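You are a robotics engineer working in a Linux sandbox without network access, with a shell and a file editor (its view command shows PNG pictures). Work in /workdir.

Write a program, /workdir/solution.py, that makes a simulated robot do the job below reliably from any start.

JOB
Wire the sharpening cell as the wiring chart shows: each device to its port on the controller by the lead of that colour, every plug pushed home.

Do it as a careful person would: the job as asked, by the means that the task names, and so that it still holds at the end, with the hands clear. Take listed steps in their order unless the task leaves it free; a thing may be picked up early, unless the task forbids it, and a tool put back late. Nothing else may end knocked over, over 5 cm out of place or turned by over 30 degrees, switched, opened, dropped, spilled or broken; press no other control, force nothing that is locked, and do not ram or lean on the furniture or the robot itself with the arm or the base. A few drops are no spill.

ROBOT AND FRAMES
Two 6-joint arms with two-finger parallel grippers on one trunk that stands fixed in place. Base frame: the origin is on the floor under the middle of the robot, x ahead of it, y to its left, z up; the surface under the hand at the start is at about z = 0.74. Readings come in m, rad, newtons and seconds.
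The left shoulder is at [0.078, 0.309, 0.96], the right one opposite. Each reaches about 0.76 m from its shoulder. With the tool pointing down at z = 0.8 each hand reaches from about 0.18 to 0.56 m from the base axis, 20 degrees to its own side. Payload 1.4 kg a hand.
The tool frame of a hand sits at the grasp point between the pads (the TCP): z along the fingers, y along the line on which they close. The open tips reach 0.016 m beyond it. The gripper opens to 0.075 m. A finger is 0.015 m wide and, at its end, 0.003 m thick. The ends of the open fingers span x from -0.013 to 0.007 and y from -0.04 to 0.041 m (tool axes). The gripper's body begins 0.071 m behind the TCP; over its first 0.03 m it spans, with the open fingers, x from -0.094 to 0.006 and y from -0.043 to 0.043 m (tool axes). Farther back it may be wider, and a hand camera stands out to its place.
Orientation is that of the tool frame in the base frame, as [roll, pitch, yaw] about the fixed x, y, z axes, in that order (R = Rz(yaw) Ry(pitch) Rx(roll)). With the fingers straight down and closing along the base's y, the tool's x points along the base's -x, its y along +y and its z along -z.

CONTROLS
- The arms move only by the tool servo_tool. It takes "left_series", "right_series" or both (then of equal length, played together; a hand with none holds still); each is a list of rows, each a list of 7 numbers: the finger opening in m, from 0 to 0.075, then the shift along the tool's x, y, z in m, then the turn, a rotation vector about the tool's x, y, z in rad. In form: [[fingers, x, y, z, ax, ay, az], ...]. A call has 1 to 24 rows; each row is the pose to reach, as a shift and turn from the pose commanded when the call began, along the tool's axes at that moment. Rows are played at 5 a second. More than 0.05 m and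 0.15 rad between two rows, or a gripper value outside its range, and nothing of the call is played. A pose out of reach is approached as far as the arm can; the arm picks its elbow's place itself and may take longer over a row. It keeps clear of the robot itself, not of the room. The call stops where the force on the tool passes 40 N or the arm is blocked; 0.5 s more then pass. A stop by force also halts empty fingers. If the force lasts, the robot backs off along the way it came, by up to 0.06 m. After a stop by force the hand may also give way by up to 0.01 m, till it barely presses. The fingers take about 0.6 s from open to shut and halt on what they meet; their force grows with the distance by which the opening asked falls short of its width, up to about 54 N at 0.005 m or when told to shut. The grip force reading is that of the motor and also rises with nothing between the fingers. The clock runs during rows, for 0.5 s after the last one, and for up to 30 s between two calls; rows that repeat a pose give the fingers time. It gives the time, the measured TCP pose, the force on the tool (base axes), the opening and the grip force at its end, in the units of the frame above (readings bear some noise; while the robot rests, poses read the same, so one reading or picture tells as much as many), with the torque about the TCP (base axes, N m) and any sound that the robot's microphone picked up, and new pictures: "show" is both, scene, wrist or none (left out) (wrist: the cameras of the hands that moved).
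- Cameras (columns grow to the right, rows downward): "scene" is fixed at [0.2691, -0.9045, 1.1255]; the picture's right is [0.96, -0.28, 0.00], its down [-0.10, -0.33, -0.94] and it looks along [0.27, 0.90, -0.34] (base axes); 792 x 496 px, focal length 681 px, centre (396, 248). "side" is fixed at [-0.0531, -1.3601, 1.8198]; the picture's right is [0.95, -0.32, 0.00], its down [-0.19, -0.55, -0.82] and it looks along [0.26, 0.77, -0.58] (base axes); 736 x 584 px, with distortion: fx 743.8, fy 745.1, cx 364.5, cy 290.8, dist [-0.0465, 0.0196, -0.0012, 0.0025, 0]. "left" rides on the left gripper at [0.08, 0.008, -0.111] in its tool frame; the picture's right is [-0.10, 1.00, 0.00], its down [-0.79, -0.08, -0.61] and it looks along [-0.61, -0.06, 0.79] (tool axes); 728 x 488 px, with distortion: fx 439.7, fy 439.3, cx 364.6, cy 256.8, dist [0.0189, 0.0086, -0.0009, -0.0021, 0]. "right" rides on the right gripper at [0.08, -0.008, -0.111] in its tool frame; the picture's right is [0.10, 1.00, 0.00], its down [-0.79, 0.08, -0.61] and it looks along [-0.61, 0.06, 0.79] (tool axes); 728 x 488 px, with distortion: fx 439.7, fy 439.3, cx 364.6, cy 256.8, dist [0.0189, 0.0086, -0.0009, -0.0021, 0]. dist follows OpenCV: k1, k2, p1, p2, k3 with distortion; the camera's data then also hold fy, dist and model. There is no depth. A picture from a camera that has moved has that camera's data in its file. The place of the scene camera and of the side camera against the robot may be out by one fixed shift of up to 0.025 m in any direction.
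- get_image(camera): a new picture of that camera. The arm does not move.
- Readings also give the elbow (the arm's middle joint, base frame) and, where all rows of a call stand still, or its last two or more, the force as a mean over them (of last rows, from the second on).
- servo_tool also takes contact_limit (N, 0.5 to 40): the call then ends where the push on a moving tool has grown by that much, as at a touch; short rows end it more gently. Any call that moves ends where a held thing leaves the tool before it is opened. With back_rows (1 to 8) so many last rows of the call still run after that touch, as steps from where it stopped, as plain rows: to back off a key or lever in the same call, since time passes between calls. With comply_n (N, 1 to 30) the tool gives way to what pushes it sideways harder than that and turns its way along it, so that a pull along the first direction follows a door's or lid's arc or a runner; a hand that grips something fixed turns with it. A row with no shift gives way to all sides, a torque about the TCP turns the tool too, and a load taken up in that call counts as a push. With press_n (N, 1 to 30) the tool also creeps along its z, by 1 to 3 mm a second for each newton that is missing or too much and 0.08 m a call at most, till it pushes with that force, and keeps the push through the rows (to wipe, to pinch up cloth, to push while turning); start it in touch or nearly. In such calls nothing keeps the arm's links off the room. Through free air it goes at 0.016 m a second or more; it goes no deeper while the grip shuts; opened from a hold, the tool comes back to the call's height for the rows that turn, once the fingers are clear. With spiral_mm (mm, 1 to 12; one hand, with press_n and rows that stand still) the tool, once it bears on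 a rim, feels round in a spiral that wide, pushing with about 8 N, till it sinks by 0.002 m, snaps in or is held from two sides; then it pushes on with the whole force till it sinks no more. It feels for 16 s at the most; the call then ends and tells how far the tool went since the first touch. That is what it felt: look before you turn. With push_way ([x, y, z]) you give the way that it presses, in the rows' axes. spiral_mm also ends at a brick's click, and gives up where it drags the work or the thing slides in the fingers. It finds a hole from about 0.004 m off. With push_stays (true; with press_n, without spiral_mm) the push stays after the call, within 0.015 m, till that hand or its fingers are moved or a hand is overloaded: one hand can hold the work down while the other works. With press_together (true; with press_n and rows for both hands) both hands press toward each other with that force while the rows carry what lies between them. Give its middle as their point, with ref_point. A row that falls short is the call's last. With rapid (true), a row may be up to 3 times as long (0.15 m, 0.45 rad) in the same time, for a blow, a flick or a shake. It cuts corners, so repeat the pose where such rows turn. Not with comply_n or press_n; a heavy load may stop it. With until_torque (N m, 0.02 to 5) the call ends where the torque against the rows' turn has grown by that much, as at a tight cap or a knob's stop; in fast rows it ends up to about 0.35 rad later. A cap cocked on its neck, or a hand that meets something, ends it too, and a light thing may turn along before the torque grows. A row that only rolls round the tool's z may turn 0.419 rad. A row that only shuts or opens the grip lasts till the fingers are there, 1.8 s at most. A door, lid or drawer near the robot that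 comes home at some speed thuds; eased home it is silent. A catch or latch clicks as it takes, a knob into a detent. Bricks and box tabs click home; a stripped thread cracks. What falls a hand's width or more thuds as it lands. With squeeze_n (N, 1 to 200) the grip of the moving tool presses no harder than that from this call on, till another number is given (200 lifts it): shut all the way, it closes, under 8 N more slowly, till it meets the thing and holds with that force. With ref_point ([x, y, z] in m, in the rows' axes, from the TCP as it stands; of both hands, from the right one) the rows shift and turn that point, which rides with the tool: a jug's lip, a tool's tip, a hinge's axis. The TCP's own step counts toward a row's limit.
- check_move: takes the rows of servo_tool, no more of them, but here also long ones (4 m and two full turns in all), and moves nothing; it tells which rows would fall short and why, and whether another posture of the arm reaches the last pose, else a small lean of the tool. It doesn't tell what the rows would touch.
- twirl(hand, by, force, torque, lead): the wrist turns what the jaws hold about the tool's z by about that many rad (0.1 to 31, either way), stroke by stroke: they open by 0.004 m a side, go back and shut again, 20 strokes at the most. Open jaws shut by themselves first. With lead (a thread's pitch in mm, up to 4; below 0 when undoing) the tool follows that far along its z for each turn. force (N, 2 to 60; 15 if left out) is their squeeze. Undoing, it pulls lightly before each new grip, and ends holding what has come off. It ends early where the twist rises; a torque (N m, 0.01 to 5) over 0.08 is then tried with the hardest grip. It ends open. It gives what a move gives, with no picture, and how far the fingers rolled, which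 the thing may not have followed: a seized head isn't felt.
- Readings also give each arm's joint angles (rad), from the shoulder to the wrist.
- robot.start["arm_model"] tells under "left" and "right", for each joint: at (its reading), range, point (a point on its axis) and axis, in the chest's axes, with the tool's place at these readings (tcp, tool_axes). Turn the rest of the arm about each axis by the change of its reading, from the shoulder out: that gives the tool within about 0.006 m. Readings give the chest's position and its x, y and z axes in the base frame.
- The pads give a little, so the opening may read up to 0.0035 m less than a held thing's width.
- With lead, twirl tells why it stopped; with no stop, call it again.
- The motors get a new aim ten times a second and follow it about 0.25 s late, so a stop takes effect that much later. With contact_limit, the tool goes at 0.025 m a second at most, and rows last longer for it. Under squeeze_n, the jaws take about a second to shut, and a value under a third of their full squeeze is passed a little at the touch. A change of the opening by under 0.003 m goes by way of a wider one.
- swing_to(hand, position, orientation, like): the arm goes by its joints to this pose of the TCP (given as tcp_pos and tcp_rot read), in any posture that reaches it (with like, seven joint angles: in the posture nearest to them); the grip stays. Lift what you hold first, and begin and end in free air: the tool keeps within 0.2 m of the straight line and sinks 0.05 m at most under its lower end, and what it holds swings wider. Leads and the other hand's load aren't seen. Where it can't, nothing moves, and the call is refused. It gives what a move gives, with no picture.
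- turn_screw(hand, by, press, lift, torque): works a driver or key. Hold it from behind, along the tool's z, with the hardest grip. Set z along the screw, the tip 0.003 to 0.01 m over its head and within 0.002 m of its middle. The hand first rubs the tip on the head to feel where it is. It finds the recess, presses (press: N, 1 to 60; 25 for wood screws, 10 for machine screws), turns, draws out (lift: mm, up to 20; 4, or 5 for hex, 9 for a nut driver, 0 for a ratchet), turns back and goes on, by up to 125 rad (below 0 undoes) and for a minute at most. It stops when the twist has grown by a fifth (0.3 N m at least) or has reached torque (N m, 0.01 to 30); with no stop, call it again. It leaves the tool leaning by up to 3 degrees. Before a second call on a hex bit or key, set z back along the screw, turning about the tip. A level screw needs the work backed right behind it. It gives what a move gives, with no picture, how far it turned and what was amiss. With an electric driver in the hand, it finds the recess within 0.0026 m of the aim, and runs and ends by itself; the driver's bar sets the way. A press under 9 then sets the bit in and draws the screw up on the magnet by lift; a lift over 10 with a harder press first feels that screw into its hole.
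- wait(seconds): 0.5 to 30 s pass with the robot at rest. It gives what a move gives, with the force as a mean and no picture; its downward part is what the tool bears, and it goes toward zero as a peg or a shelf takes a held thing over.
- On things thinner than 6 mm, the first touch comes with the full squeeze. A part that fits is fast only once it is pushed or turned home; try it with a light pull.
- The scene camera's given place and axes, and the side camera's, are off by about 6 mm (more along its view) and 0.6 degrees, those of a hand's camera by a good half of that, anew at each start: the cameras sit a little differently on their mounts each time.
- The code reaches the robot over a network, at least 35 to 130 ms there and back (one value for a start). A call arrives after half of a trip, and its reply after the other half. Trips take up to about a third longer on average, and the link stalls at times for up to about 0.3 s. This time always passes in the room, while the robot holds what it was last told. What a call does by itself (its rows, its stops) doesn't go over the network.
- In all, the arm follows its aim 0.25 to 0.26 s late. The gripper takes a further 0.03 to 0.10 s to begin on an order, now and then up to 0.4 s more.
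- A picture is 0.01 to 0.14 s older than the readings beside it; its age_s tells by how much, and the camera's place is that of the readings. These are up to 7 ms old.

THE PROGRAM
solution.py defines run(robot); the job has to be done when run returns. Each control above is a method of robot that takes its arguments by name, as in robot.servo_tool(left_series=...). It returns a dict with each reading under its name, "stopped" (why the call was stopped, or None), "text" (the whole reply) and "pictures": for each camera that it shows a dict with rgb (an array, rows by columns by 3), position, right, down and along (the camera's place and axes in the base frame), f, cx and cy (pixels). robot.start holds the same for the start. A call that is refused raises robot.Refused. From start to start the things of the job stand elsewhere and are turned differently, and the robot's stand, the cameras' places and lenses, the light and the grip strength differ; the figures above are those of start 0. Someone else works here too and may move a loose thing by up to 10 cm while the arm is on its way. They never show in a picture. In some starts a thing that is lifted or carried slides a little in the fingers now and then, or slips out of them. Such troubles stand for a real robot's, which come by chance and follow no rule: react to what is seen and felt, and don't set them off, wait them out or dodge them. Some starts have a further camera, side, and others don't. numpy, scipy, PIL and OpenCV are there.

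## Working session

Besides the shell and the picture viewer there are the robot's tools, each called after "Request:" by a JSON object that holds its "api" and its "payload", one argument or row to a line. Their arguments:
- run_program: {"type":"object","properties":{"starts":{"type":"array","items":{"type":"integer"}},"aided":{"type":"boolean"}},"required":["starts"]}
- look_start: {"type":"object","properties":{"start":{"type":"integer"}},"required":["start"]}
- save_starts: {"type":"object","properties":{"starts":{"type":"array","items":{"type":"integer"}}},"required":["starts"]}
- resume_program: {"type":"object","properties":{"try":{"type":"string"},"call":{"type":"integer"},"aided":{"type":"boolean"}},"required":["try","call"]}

Start 0 reads:
time_s: 0.0
left_tcp_pos: [0.2816, 0.4279, 0.9827]
left_tcp_rot: [-3.14, -0.019, -3.135]
left_wrist_force: [0.4, 0.5, -1.1]
left_wrist_torque: [-0.04, -0.01, -0.01]
left_finger_gap: 0.0752
left_finger_force: 0.1
left_joint angles: [-0.447, 0.103, 0.0, 1.71, 1.347, 1.578, -0.438]
left_elbow: [0.1015, 0.3208, 1.2243]
right_tcp_pos: [0.2931, -0.1557, 0.9868]
right_tcp_rot: [3.133, -0.007, -3.135]
right_wrist_force: [0.5, -0.4, 0.3]
right_wrist_torque: [0.05, 0.0, 0.01]
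right_finger_gap: 0.0751
right_finger_force: 0.1
right_joint angles: [0.475, 0.157, 0.0, 1.632, 1.356, 1.559, 0.468]
right_elbow: [0.1151, -0.2733, 1.2219]
chest position: [0.0001, 0.0001, 0.96]
chest axes: [[1.0, -0.0004, 0.0], [0.0004, 1.0, 0.0], [0.0, 0.0, 1.0]]
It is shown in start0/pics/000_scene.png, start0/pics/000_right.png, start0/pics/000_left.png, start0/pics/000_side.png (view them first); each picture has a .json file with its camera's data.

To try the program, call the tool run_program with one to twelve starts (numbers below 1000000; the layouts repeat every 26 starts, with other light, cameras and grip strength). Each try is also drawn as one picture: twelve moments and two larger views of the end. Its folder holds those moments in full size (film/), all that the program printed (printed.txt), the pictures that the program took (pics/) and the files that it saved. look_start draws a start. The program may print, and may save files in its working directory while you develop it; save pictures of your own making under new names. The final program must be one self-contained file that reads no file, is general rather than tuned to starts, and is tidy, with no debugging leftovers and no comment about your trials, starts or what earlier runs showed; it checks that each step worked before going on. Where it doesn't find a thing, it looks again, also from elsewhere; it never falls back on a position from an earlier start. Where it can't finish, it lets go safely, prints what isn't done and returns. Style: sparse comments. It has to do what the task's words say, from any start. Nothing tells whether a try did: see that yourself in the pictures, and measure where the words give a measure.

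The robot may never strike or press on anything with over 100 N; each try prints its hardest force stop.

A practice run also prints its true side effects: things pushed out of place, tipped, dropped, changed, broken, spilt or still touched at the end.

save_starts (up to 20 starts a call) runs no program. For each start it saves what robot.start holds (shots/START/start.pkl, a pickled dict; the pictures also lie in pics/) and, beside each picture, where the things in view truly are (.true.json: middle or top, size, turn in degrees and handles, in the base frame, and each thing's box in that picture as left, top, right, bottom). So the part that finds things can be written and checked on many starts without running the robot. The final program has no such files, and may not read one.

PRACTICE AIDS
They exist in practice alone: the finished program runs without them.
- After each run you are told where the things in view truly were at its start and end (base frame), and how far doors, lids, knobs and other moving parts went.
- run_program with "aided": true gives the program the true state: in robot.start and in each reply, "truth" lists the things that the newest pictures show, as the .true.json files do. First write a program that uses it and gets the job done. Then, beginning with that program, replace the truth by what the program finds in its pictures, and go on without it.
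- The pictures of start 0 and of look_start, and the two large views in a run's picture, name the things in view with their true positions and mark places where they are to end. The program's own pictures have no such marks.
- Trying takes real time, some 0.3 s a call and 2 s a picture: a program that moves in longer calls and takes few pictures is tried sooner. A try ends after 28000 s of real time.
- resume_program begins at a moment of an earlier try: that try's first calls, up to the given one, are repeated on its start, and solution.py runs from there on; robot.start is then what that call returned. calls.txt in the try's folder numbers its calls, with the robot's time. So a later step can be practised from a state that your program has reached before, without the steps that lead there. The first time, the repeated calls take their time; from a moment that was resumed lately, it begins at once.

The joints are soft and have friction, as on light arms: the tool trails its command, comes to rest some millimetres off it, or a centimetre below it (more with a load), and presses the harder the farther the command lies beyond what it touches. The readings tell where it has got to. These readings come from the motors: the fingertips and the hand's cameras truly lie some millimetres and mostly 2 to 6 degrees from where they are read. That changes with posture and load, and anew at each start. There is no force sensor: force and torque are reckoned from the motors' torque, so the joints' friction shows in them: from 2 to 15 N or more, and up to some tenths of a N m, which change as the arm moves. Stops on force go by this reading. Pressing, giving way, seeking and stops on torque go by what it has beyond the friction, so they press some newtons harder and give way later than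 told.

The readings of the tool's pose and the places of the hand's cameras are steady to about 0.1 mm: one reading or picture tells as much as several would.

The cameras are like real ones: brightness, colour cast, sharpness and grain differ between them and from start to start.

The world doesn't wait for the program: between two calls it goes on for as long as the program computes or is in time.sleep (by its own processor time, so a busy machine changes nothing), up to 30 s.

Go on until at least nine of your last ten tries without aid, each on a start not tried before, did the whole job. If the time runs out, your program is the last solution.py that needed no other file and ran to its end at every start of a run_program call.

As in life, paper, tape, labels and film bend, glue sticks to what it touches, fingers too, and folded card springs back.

```bash
cd /workdir; ls -laR . | head -50; for f in start0/pics/*.json; do echo $f; cat $f; echo; done; nproc; python3 -V
```

```text
.:
total 16
drwxr-xr-x  4 agent agent 4096 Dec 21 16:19 .
drwxr-xr-x 22 root  root  4096 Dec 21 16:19 ..
drwxr-xr-x  2 agent agent 4096 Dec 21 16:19 pics
drwxr-xr-x  3 agent agent 4096 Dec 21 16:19 start0

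./pics:
total 8
drwxr-xr-x 2 agent agent 4096 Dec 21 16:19 .
drwxr-xr-x 4 agent agent 4096 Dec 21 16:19 ..

./start0:
total 12
drwxr-xr-x 3 agent agent 4096 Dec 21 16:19 .
drwxr-xr-x 4 agent agent 4096 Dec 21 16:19 ..
drwxr-xr-x 2 agent agent 4096 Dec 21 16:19 pics

./start0/pics:
total 1824
drwxr-xr-x 2 agent agent   4096 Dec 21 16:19 .
drwxr-xr-x 3 agent agent   4096 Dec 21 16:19 ..
-rw-r--r-- 1 agent agent    276 Jan  1  1970 000_left.json
-rw-r--r-- 1 agent agent 375274 Jan  1  1970 000_left.png
-rw-r--r-- 1 agent agent    278 Jan  1  1970 000_right.json
-rw-r--r-- 1 agent agent 419981 Jan  1  1970 000_right.png
-rw-r--r-- 1 agent agent    198 Jan  1  1970 000_scene.json
-rw-r--r-- 1 agent agent 528598 Jan  1  1970 000_scene.png
-rw-r--r-- 1 agent agent    279 Jan  1  1970 000_side.json
-rw-r--r-- 1 agent agent 510819 Jan  1  1970 000_side.png
start0/pics/000_left.json
{"position": [0.203, 0.4352, 1.0956], "right": [0.0905, 0.9959, -0.0017], "down": [0.7997, -0.0716, 0.596], "along": [0.5934, -0.0553, -0.803], "f": 439.7, "cx": 364.6, "cy": 256.8, "fy": 439.3, "dist": [0.0189, 0.0086, -0.0009, -0.0021, 0], "model": "radial", "age_s": 0.029}
start0/pics/000_right.json
{"position": [0.2144, -0.1645, 1.0977], "right": [-0.1043, 0.9945, 0.0117], "down": [0.7921, 0.0759, 0.6057], "along": [0.6015, 0.0725, -0.7956], "f": 439.7, "cx": 364.6, "cy": 256.8, "fy": 439.3, "dist": [0.0189, 0.0086, -0.0009, -0.0021, 0], "model": "radial", "age_s": 0.042}
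start0/pics/000_scene.json
{"position": [0.2691, -0.9045, 1.1255], "right": [0.959, -0.2834, 0.0], "down": [-0.0976, -0.3302, -0.9388], "along": [0.2661, 0.9004, -0.3443], "f": 681.4, "cx": 396.0, "cy": 248.0, "age_s": 0.095}
start0/pics/000_side.json
{"position": [-0.0531, -1.3601, 1.8198], "right": [0.9462, -0.3236, 0.0], "down": [-0.1869, -0.5465, -0.8164], "along": [0.2642, 0.7724, -0.5775], "f": 743.8, "cx": 364.5, "cy": 290.8, "fy": 745.1, "dist": [-0.0465, 0.0196, -0.0012, 0.0025, 0], "model": "radial", "age_s": 0.101}
2
Python 3.13.15
```

View /workdir/start0/pics/000_scene.png

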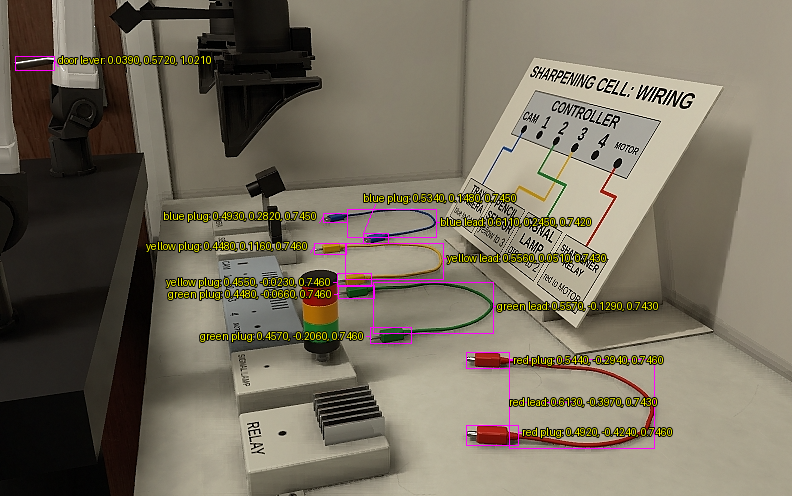

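View /workdir/start0/pics/000_right.png

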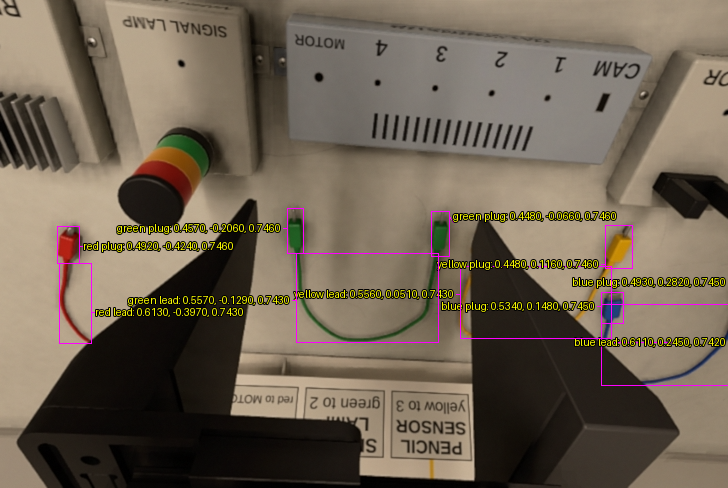

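View /workdir/start0/pics/000_left.png

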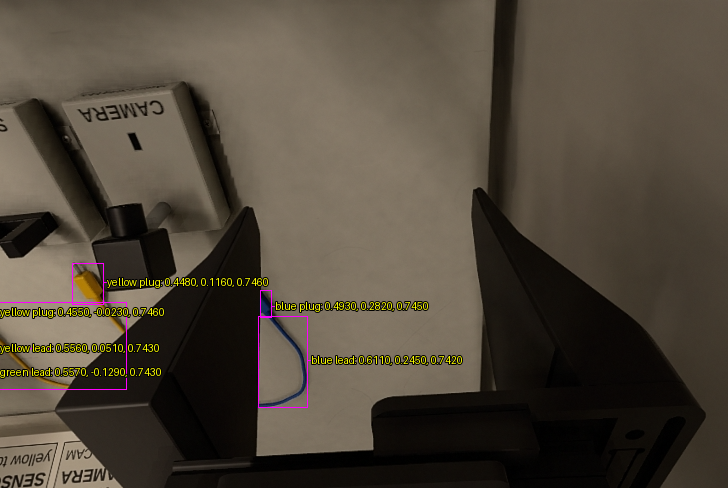

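View /workdir/start0/pics/000_side.png

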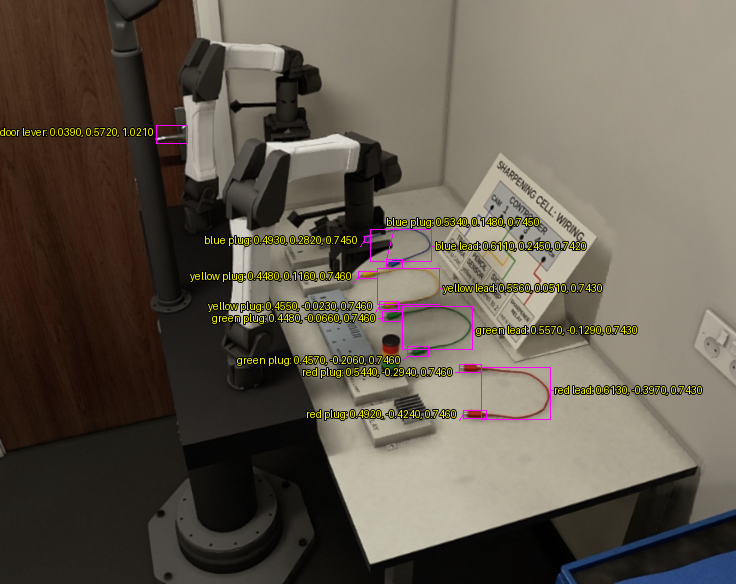

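Request:
{"api": "save_starts", "payload": {
  "starts": [0,1,2,3,4,5,6,7,8,9,10,11,12,13,14,15,16,17,18,19]
}}

```text
shots/0: start.pkl, pics/000_scene.true.json, pics/000_right.true.json, pics/000_left.true.json, pics/000_side.true.json
shots/1: start.pkl, pics/000_scene.true.json, pics/000_right.true.json, pics/000_left.true.json, pics/000_side.true.json
shots/2: start.pkl, pics/000_scene.true.json, pics/000_right.true.json, pics/000_left.true.json, pics/000_side.true.json
shots/3: start.pkl, pics/000_scene.true.json, pics/000_right.true.json, pics/000_left.true.json, pics/000_side.true.json
shots/4: start.pkl, pics/000_scene.true.json, pics/000_right.true.json, pics/000_left.true.json, pics/000_side.true.json
shots/5: start.pkl, pics/000_scene.true.json, pics/000_right.true.json, pics/000_left.true.json, pics/000_side.true.json
shots/6: start.pkl, pics/000_scene.true.json, pics/000_right.true.json, pics/000_left.true.json, pics/000_side.true.json
shots/7: start.pkl, pics/000_scene.true.json, pics/000_right.true.json, pics/000_left.true.json, pics/000_side.true.json
shots/8: start.pkl, pics/000_scene.true.json, pics/000_right.true.json, pics/000_left.true.json, pics/000_side.true.json
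shots/9: start.pkl, pics/000_scene.true.json, pics/000_right.true.json, pics/000_left.true.json, pics/000_side.true.json
shots/10: start.pkl, pics/000_scene.true.json, pics/000_right.true.json, pics/000_left.true.json, pics/000_side.true.json
shots/11: start.pkl, pics/000_scene.true.json, pics/000_right.true.json, pics/000_left.true.json, pics/000_side.true.json
shots/12: start.pkl, pics/000_scene.true.json, pics/000_right.true.json, pics/000_left.true.json, pics/000_side.true.json
shots/13: start.pkl, pics/000_scene.true.json, pics/000_right.true.json, pics/000_left.true.json, pics/000_side.true.json
shots/14: start.pkl, pics/000_scene.true.json, pics/000_right.true.json, pics/000_left.true.json, pics/000_side.true.json
shots/15: start.pkl, pics/000_scene.true.json, pics/000_right.true.json, pics/000_left.true.json, pics/000_side.true.json
shots/16: start.pkl, pics/000_scene.true.json, pics/000_right.true.json, pics/000_left.true.json, pics/000_side.true.json
shots/17: start.pkl, pics/000_scene.true.json, pics/000_right.true.json, pics/000_left.true.json, pics/000_side.true.json
shots/18: start.pkl, pics/000_scene.true.json, pics/000_right.true.json, pics/000_left.true.json, pics/000_side.true.json
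shots/19: start.pkl, pics/000_scene.true.json, pics/000_right.true.json, pics/000_left.true.json, pics/000_side.true.json
```

Request:
{"api": "save_starts", "payload": {
  "starts": [20,21,22,23,24,25,26,27,28,29,30,31]
}}

```text
shots/20: start.pkl, pics/000_scene.true.json, pics/000_right.true.json, pics/000_left.true.json, pics/000_side.true.json
shots/21: start.pkl, pics/000_scene.true.json, pics/000_right.true.json, pics/000_left.true.json, pics/000_side.true.json
shots/22: start.pkl, pics/000_scene.true.json, pics/000_right.true.json, pics/000_left.true.json, pics/000_side.true.json
shots/23: start.pkl, pics/000_scene.true.json, pics/000_right.true.json, pics/000_left.true.json, pics/000_side.true.json
shots/24: start.pkl, pics/000_scene.true.json, pics/000_right.true.json, pics/000_left.true.json, pics/000_side.true.json
shots/25: start.pkl, pics/000_scene.true.json, pics/000_right.true.json, pics/000_left.true.json, pics/000_side.true.json
shots/26: start.pkl, pics/000_scene.true.json, pics/000_right.true.json, pics/000_left.true.json, pics/000_side.true.json
shots/27: start.pkl, pics/000_scene.true.json, pics/000_right.true.json, pics/000_left.true.json, pics/000_side.true.json
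shots/28: start.pkl, pics/000_scene.true.json, pics/000_right.true.json, pics/000_left.true.json, pics/000_side.true.json
shots/29: start.pkl, pics/000_scene.true.json, pics/000_right.true.json, pics/000_left.true.json, pics/000_side.true.json
shots/30: start.pkl, pics/000_scene.true.json, pics/000_right.true.json, pics/000_left.true.json, pics/000_side.true.json
shots/31: start.pkl, pics/000_scene.true.json, pics/000_right.true.json, pics/000_left.true.json, pics/000_side.true.json
```

```bash
cd /workdir; ls shots/0 shots/0/pics; cat shots/0/pics/000_scene.true.json; echo; cat shots/0/pics/000_right.true.json; python3 -c "
import pickle
d=pickle.load(open('shots/0/start.pkl','rb'))
for k,v in d.items():
    if k=='pictures':
        for c,p in v.items(): print(c,{a:(b if a!='rgb' else b.shape) for a,b in p.items()})
    else: print(k,':',v)
"; pip list 2>/dev/null; free -g
```

```text
shots/0:
pics
start.pkl

shots/0/pics:
000_left.json
000_left.png
000_left.true.json
000_right.json
000_right.png
000_right.true.json
000_scene.json
000_scene.png
000_scene.true.json
000_side.json
000_side.png
000_side.true.json
{"time_s": 0.0, "things": [{"name": "blue lead", "centre": [0.611, 0.245, 0.742], "corners": [[0.554, 0.154, 0.745], [0.658, 0.201, 0.742], [0.642, 0.299, 0.742], [0.513, 0.288, 0.745]], "top_z": 0.745, "box": [347, 209, 436, 237]}, {"name": "blue plug", "centre": [0.493, 0.282, 0.745], "size": [0.017, 0.01, 0.046], "yaw": -73.0, "tilt": 90, "foot_top_z": [0.74, 0.75], "box": [323, 213, 347, 222]}, {"name": "blue plug", "centre": [0.534, 0.148, 0.745], "size": [0.017, 0.01, 0.046], "yaw": -73.0, "tilt": 90, "foot_top_z": [0.74, 0.75], "box": [363, 233, 388, 243]}, {"name": "yellow lead", "centre": [0.556, 0.051, 0.743], "corners": [[0.478, -0.022, 0.746], [0.591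, -0.004, 0.742], [0.6, 0.095, 0.742], [0.472, 0.117, 0.746]], "top_z": 0.747, "box": [345, 243, 443, 279]}, {"name": "yellow plug", "centre": [0.448, 0.116, 0.746], "size": [0.013, 0.013, 0.051], "yaw": -87.0, "tilt": 90, "foot_top_z": [0.74, 0.753], "box": [314, 243, 346, 254]}, {"name": "yellow plug", "centre": [0.455, -0.023, 0.746], "size": [0.013, 0.013, 0.051], "yaw": -87.0, "tilt": 90, "foot_top_z": [0.74, 0.753], "box": [337, 273, 371, 286]}, {"name": "green lead", "centre": [0.557, -0.129, 0.743], "corners": [[0.48, -0.204, 0.746], [0.603, -0.167, 0.742], [0.594, -0.082, 0.742], [0.471, -0.064, 0.746]], "top_z": 0.747, "box": [373, 282, 493, 333]}, {"name": "green plug", "centre": [0.448, -0.066, 0.746], "size": [0.013, 0.013, 0.051], "yaw": -86.0, "tilt": 90, "foot_top_z": [0.74, 0.753], "box": [338, 285, 374, 298]}, {"name": "green plug", "centre": [0.457, -0.206, 0.746], "size": [0.013, 0.013, 0.051], "yaw": -86.0, "tilt": 90, "foot_top_z": [0.74, 0.753], "box": [370, 327, 411, 343]}, {"name": "red lead", "centre": [0.613, -0.397, 0.743], "corners": [[0.629, -0.455, 0.742], [0.666, -0.362, 0.742], [0.564, -0.302, 0.746], [0.511, -0.432, 0.746]], "top_z": 0.747, "box": [509, 359, 654, 448]}, {"name": "red plug", "centre": [0.544, -0.294, 0.746], "size": [0.013, 0.013, 0.046], "yaw": -112.0, "tilt": 90, "foot_top_z": [0.74, 0.753], "box": [466, 352, 509, 368]}, {"name": "red plug", "centre": [0.492, -0.424, 0.746], "size": [0.013, 0.013, 0.046], "yaw": -112.0, "tilt": 90, "foot_top_z": [0.74, 0.753], "box": [466, 425, 518, 445]}, {"name": "door lever", "centre": [0.039, 0.572, 1.021], "handles": [[0.008, 0.494, 1.022]], "moves": "turns", "axis": [0.0, -1.0, 0.0], "pivot": [0.078, 0.552, 1.02], "now": -0.0, "shut_open": [0.0, 40.0], "box": [15, 56, 54, 70]}]}
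{"time_s": 0.0, "things": [{"name": "blue lead", "centre": [0.611, 0.245, 0.742], "corners": [[0.554, 0.154, 0.745], [0.658, 0.201, 0.742], [0.642, 0.299, 0.742], [0.513, 0.288, 0.745]], "top_z": 0.745, "box": [601, 304, 745, 385]}, {"name": "blue plug", "centre": [0.493, 0.282, 0.745], "size": [0.017, 0.01, 0.046], "yaw": -73.0, "tilt": 90, "foot_top_z": [0.74, 0.75], "box": [735, 272, 753, 305]}, {"name": "blue plug", "centre": [0.534, 0.148, 0.745], "size": [0.017, 0.01, 0.046], "yaw": -73.0, "tilt": 90, "foot_top_z": [0.74, 0.75], "box": [601, 292, 623, 323]}, {"name": "yellow lead", "centre": [0.556, 0.051, 0.743], "corners": [[0.478, -0.022, 0.746], [0.591, -0.004, 0.742], [0.6, 0.095, 0.742], [0.472, 0.117, 0.746]], "top_z": 0.747, "box": [460, 266, 611, 338]}, {"name": "yellow plug", "centre": [0.448, 0.116, 0.746], "size": [0.013, 0.013, 0.051], "yaw": -87.0, "tilt": 90, "foot_top_z": [0.74, 0.753], "box": [605, 225, 632, 268]}, {"name": "yellow plug", "centre": [0.455, -0.023, 0.746], "size": [0.013, 0.013, 0.051], "yaw": -87.0, "tilt": 90, "foot_top_z": [0.74, 0.753]}, {"name": "green lead", "centre": [0.557, -0.129, 0.743], "corners": [[0.48, -0.204, 0.746], [0.603, -0.167, 0.742], [0.594, -0.082, 0.742], [0.471, -0.064, 0.746]], "top_z": 0.747, "box": [296, 253, 438, 342]}, {"name": "green plug", "centre": [0.448, -0.066, 0.746], "size": [0.013, 0.013, 0.051], "yaw": -86.0, "tilt": 90, "foot_top_z": [0.74, 0.753], "box": [431, 211, 449, 256]}, {"name": "green plug", "centre": [0.457, -0.206, 0.746], "size": [0.013, 0.013, 0.051], "yaw": -86.0, "tilt": 90, "foot_top_z": [0.74, 0.753], "box": [287, 208, 303, 253]}, {"name": "red lead", "centre": [0.613, -0.397, 0.743], "corners": [[0.629, -0.455, 0.742], [0.666, -0.362, 0.742], [0.564, -0.302, 0.746], [0.511,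 -0.432, 0.746]], "top_z": 0.747, "box": [59, 263, 91, 343]}, {"name": "red plug", "centre": [0.544, -0.294, 0.746], "size": [0.013, 0.013, 0.046], "yaw": -112.0, "tilt": 90, "foot_top_z": [0.74, 0.753]}, {"name": "red plug", "centre": [0.492, -0.424, 0.746], "size": [0.013, 0.013, 0.046], "yaw": -112.0, "tilt": 90, "foot_top_z": [0.74, 0.753], "box": [57, 226, 79, 263]}, {"name": "door lever", "centre": [0.039, 0.572, 1.021], "handles": [[0.008, 0.494, 1.022]], "moves": "turns", "axis": [0.0, -1.0, 0.0], "pivot": [0.078, 0.552, 1.02], "now": -0.0, "shut_open": [0.0, 40.0]}]}stopped : None
text : time_s: 0.0
left_tcp_pos: [0.2816, 0.4279, 0.9827]
left_tcp_rot: [-3.14, -0.019, -3.135]
left_wrist_force: [0.4, 0.5, -1.1]
left_wrist_torque: [-0.04, -0.01, -0.01]
left_finger_gap: 0.0752
left_finger_force: 0.1
left_joint angles: [-0.447, 0.103, 0.0, 1.71, 1.347, 1.578, -0.438]
left_elbow: [0.1015, 0.3208, 1.2243]
right_tcp_pos: [0.2931, -0.1557, 0.9868]
right_tcp_rot: [3.133, -0.007, -3.135]
right_wrist_force: [0.5, -0.4, 0.3]
right_wrist_torque: [0.05, 0.0, 0.01]
right_finger_gap: 0.0751
right_finger_force: 0.1
right_joint angles: [0.475, 0.157, 0.0, 1.632, 1.356, 1.559, 0.468]
right_elbow: [0.1151, -0.2733, 1.2219]
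chest position: [0.0001, 0.0001, 0.96]
chest axes: [[1.0, -0.0004, 0.0], [0.0004, 1.0, 0.0], [0.0, 0.0, 1.0]]
time_s : 0.0
left_tcp_pos : [0.2816, 0.4279, 0.9827]
left_tcp_rot : [-3.14, -0.019, -3.135]
left_wrist_force : [0.4, 0.5, -1.1]
left_wrist_torque : [-0.04, -0.01, -0.01]
left_finger_gap : 0.0752
left_finger_force : 0.1
left_joint angles : [-0.447, 0.103, 0.0, 1.71, 1.347, 1.578, -0.438]
left_elbow : [0.1015, 0.3208, 1.2243]
right_tcp_pos : [0.2931, -0.1557, 0.9868]
right_tcp_rot : [3.133, -0.007, -3.135]
right_wrist_force : [0.5, -0.4, 0.3]
right_wrist_torque : [0.05, 0.0, 0.01]
right_finger_gap : 0.0751
right_finger_force : 0.1
right_joint angles : [0.475, 0.157, 0.0, 1.632, 1.356, 1.559, 0.468]
right_elbow : [0.1151, -0.2733, 1.2219]
chest position : [0.0001, 0.0001, 0.96]
chest axes : [[1.0, -0.0004, 0.0], [0.0004, 1.0, 0.0], [0.0, 0.0, 1.0]]
scene {'position': array([ 0.2691, -0.9045,  1.1255]), 'right': array([ 0.959 , -0.2834,  0.    ]), 'down': array([-0.0976, -0.3302, -0.9388]), 'along': array([ 0.2661,  0.9004, -0.3443]), 'f': 681.4, 'cx': 396.0, 'cy': 248.0, 'age_s': 0.095, 'rgb': (496, 792, 3)}
right {'position': array([ 0.2144, -0.1645,  1.0977]), 'right': array([-0.1043,  0.9945,  0.0117]), 'down': array([0.7921, 0.0759, 0.6057]), 'along': array([ 0.6015,  0.0725, -0.7956]), 'f': 439.7, 'cx': 364.6, 'cy': 256.8, 'fy': 439.3, 'dist': array([ 0.0189,  0.0086, -0.0009, -0.0021,  0.    ]), 'model': 'radial', 'age_s': 0.042, 'rgb': (488, 728, 3)}
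left {'position': array([0.203 , 0.4352, 1.0956]), 'right': array([ 0.0905,  0.9959, -0.0017]), 'down': array([ 0.7997, -0.0716,  0.596 ]), 'along': array([ 0.5934, -0.0553, -0.803 ]), 'f': 439.7, 'cx': 364.6, 'cy': 256.8, 'fy': 439.3, 'dist': array([ 0.0189,  0.0086, -0.0009, -0.0021,  0.    ]), 'model': 'radial', 'age_s': 0.029, 'rgb': (488, 728, 3)}
side {'position': array([-0.0531, -1.3601,  1.8198]), 'right': array([ 0.9462, -0.3236,  0.    ]), 'down': array([-0.1869, -0.5465, -0.8164]), 'along': array([ 0.2642,  0.7724, -0.5775]), 'f': 743.8, 'cx': 364.5, 'cy': 290.8, 'fy': 745.1, 'dist': array([-0.0465,  0.0196, -0.0012,  0.0025,  0.    ]), 'model': 'radial', 'age_s': 0.101, 'rgb': (584, 736, 3)}
arm_model : {'left': {'at': [-0.44611, 0.1021, 0.0, 1.7106, 1.3467, 1.5776, -0.43808], 'range': [[-2.58309, 3.01942], [-1.53589, 2.05949], [0.0, 0.0], [0.03491, 3.05433], [-1.53589, 1.53589], [0.03491, 3.10669], [-2.05949, 2.05949]], 'point': [[0.06, 0.3, -0.0409], [0.0781, 0.3086, 0.0], [0.0781, 0.3086, 0.0], [0.1023, 0.3202, 0.2626], [0.3299, 0.429, 0.2622], [0.3643, 0.4455, 0.1875], [0.328, 0.4285, 0.1529]], 'axis': [[0.0, 0.0, -1.0], [-0.4315, 0.9021, 0.0], [0.0, 0.0, 0.0], [-0.4315, 0.9021, 0.0], [-0.4315, 0.9021, 0.0], [0.902, 0.4314, -0.0177], [0.019, 0.0015, 0.9998]], 'slides': [False, False, False, False, False, False, False], 'tcp': [0.2815, 0.4279, 0.0228], 'tool_axes': [[-0.9998, -0.008, 0.019], [-0.008, 1.0, -0.0013], [-0.019, -0.0015, -0.9998]]}, 'right': {'at': [0.47543, 0.15691, 0.0, 1.63118, 1.3563, 1.55928, 0.46775], 'range': [[-2.58309, 3.01942], [-1.53589, 2.05949], [0.0, 0.0], [0.03491, 3.05433], [-1.53589, 1.53589], [0.03491, 3.10669], [-2.05949, 2.05949]], 'point': [[0.06, -0.3, -0.0409], [0.0778, -0.2908, 0.0], [0.0778, -0.2908, 0.0], [0.1144, -0.2719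, 0.2608], [0.3386, -0.1565, 0.2665], [0.3736, -0.1386, 0.1924], [0.3382, -0.1563, 0.1572]], 'axis': [[0.0, 0.0, 1.0], [-0.4577, 0.8891, 0.0], [0.0, 0.0, 0.0], [-0.4577, 0.8891, 0.0], [-0.4577, 0.8891, 0.0], [-0.8891, -0.4577, 0.0028], [-0.0077, 0.0089, -0.9999]], 'slides': [False, False, False, False, False, False, False], 'tcp': [0.2932, -0.1555, 0.0266], 'tool_axes': [[-0.9999, -0.0077, 0.0076], [-0.0076, 0.9999, 0.009], [-0.0077, 0.0089, -0.9999]]}}
               total        used        free      shared  buff/cache   available
Mem:               3           0           3           0           0           3
Swap:              0           0           0
```

```bash
cd /workdir; mkdir -p tmp; cat > mont.py <<'E'
import pickle,sys,numpy as np,cv2
def load(s): return pickle.load(open(f'/workdir/shots/{s}/start.pkl','rb'))
def mont(ims,cols,w=None):
    H=max(i.shape[0] for i in ims);W=max(i.shape[1] for i in ims)
    rows=(len(ims)+cols-1)//cols
    o=np.zeros((H*rows,W*cols,3),np.uint8)
    for k,i in enumerate(ims):
        if i.ndim==2: i=np.dstack([i]*3)
        o[(k//cols)*H:(k//cols)*H+i.shape[0],(k%cols)*W:(k%cols)*W+i.shape[1]]=i
    if w: o=cv2.resize(o,(w,int(o.shape[0]*w/o.shape[1])),interpolation=cv2.INTER_AREA)
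    return o
def save(n,i): cv2.imwrite(n,i[...,::-1] if i.ndim==3 else i)
if __name__=='__main__':
    cam=sys.argv[1]; ss=[int(x) for x in sys.argv[3:]]
    ims=[]
    for s in ss:
        i=load(s)['pictures'][cam]['rgb'].copy()
        cv2.putText(i,str(s),(10,30),0,1,(255,0,255),2); ims.append(i)
    save(sys.argv[2],mont(ims,2))
E
python3 mont.py scene tmp/a.png 1 2 3 4 5 6; python3 mont.py right tmp/b.png 1 2 3 4 5 6
```

```text
(no output)
```

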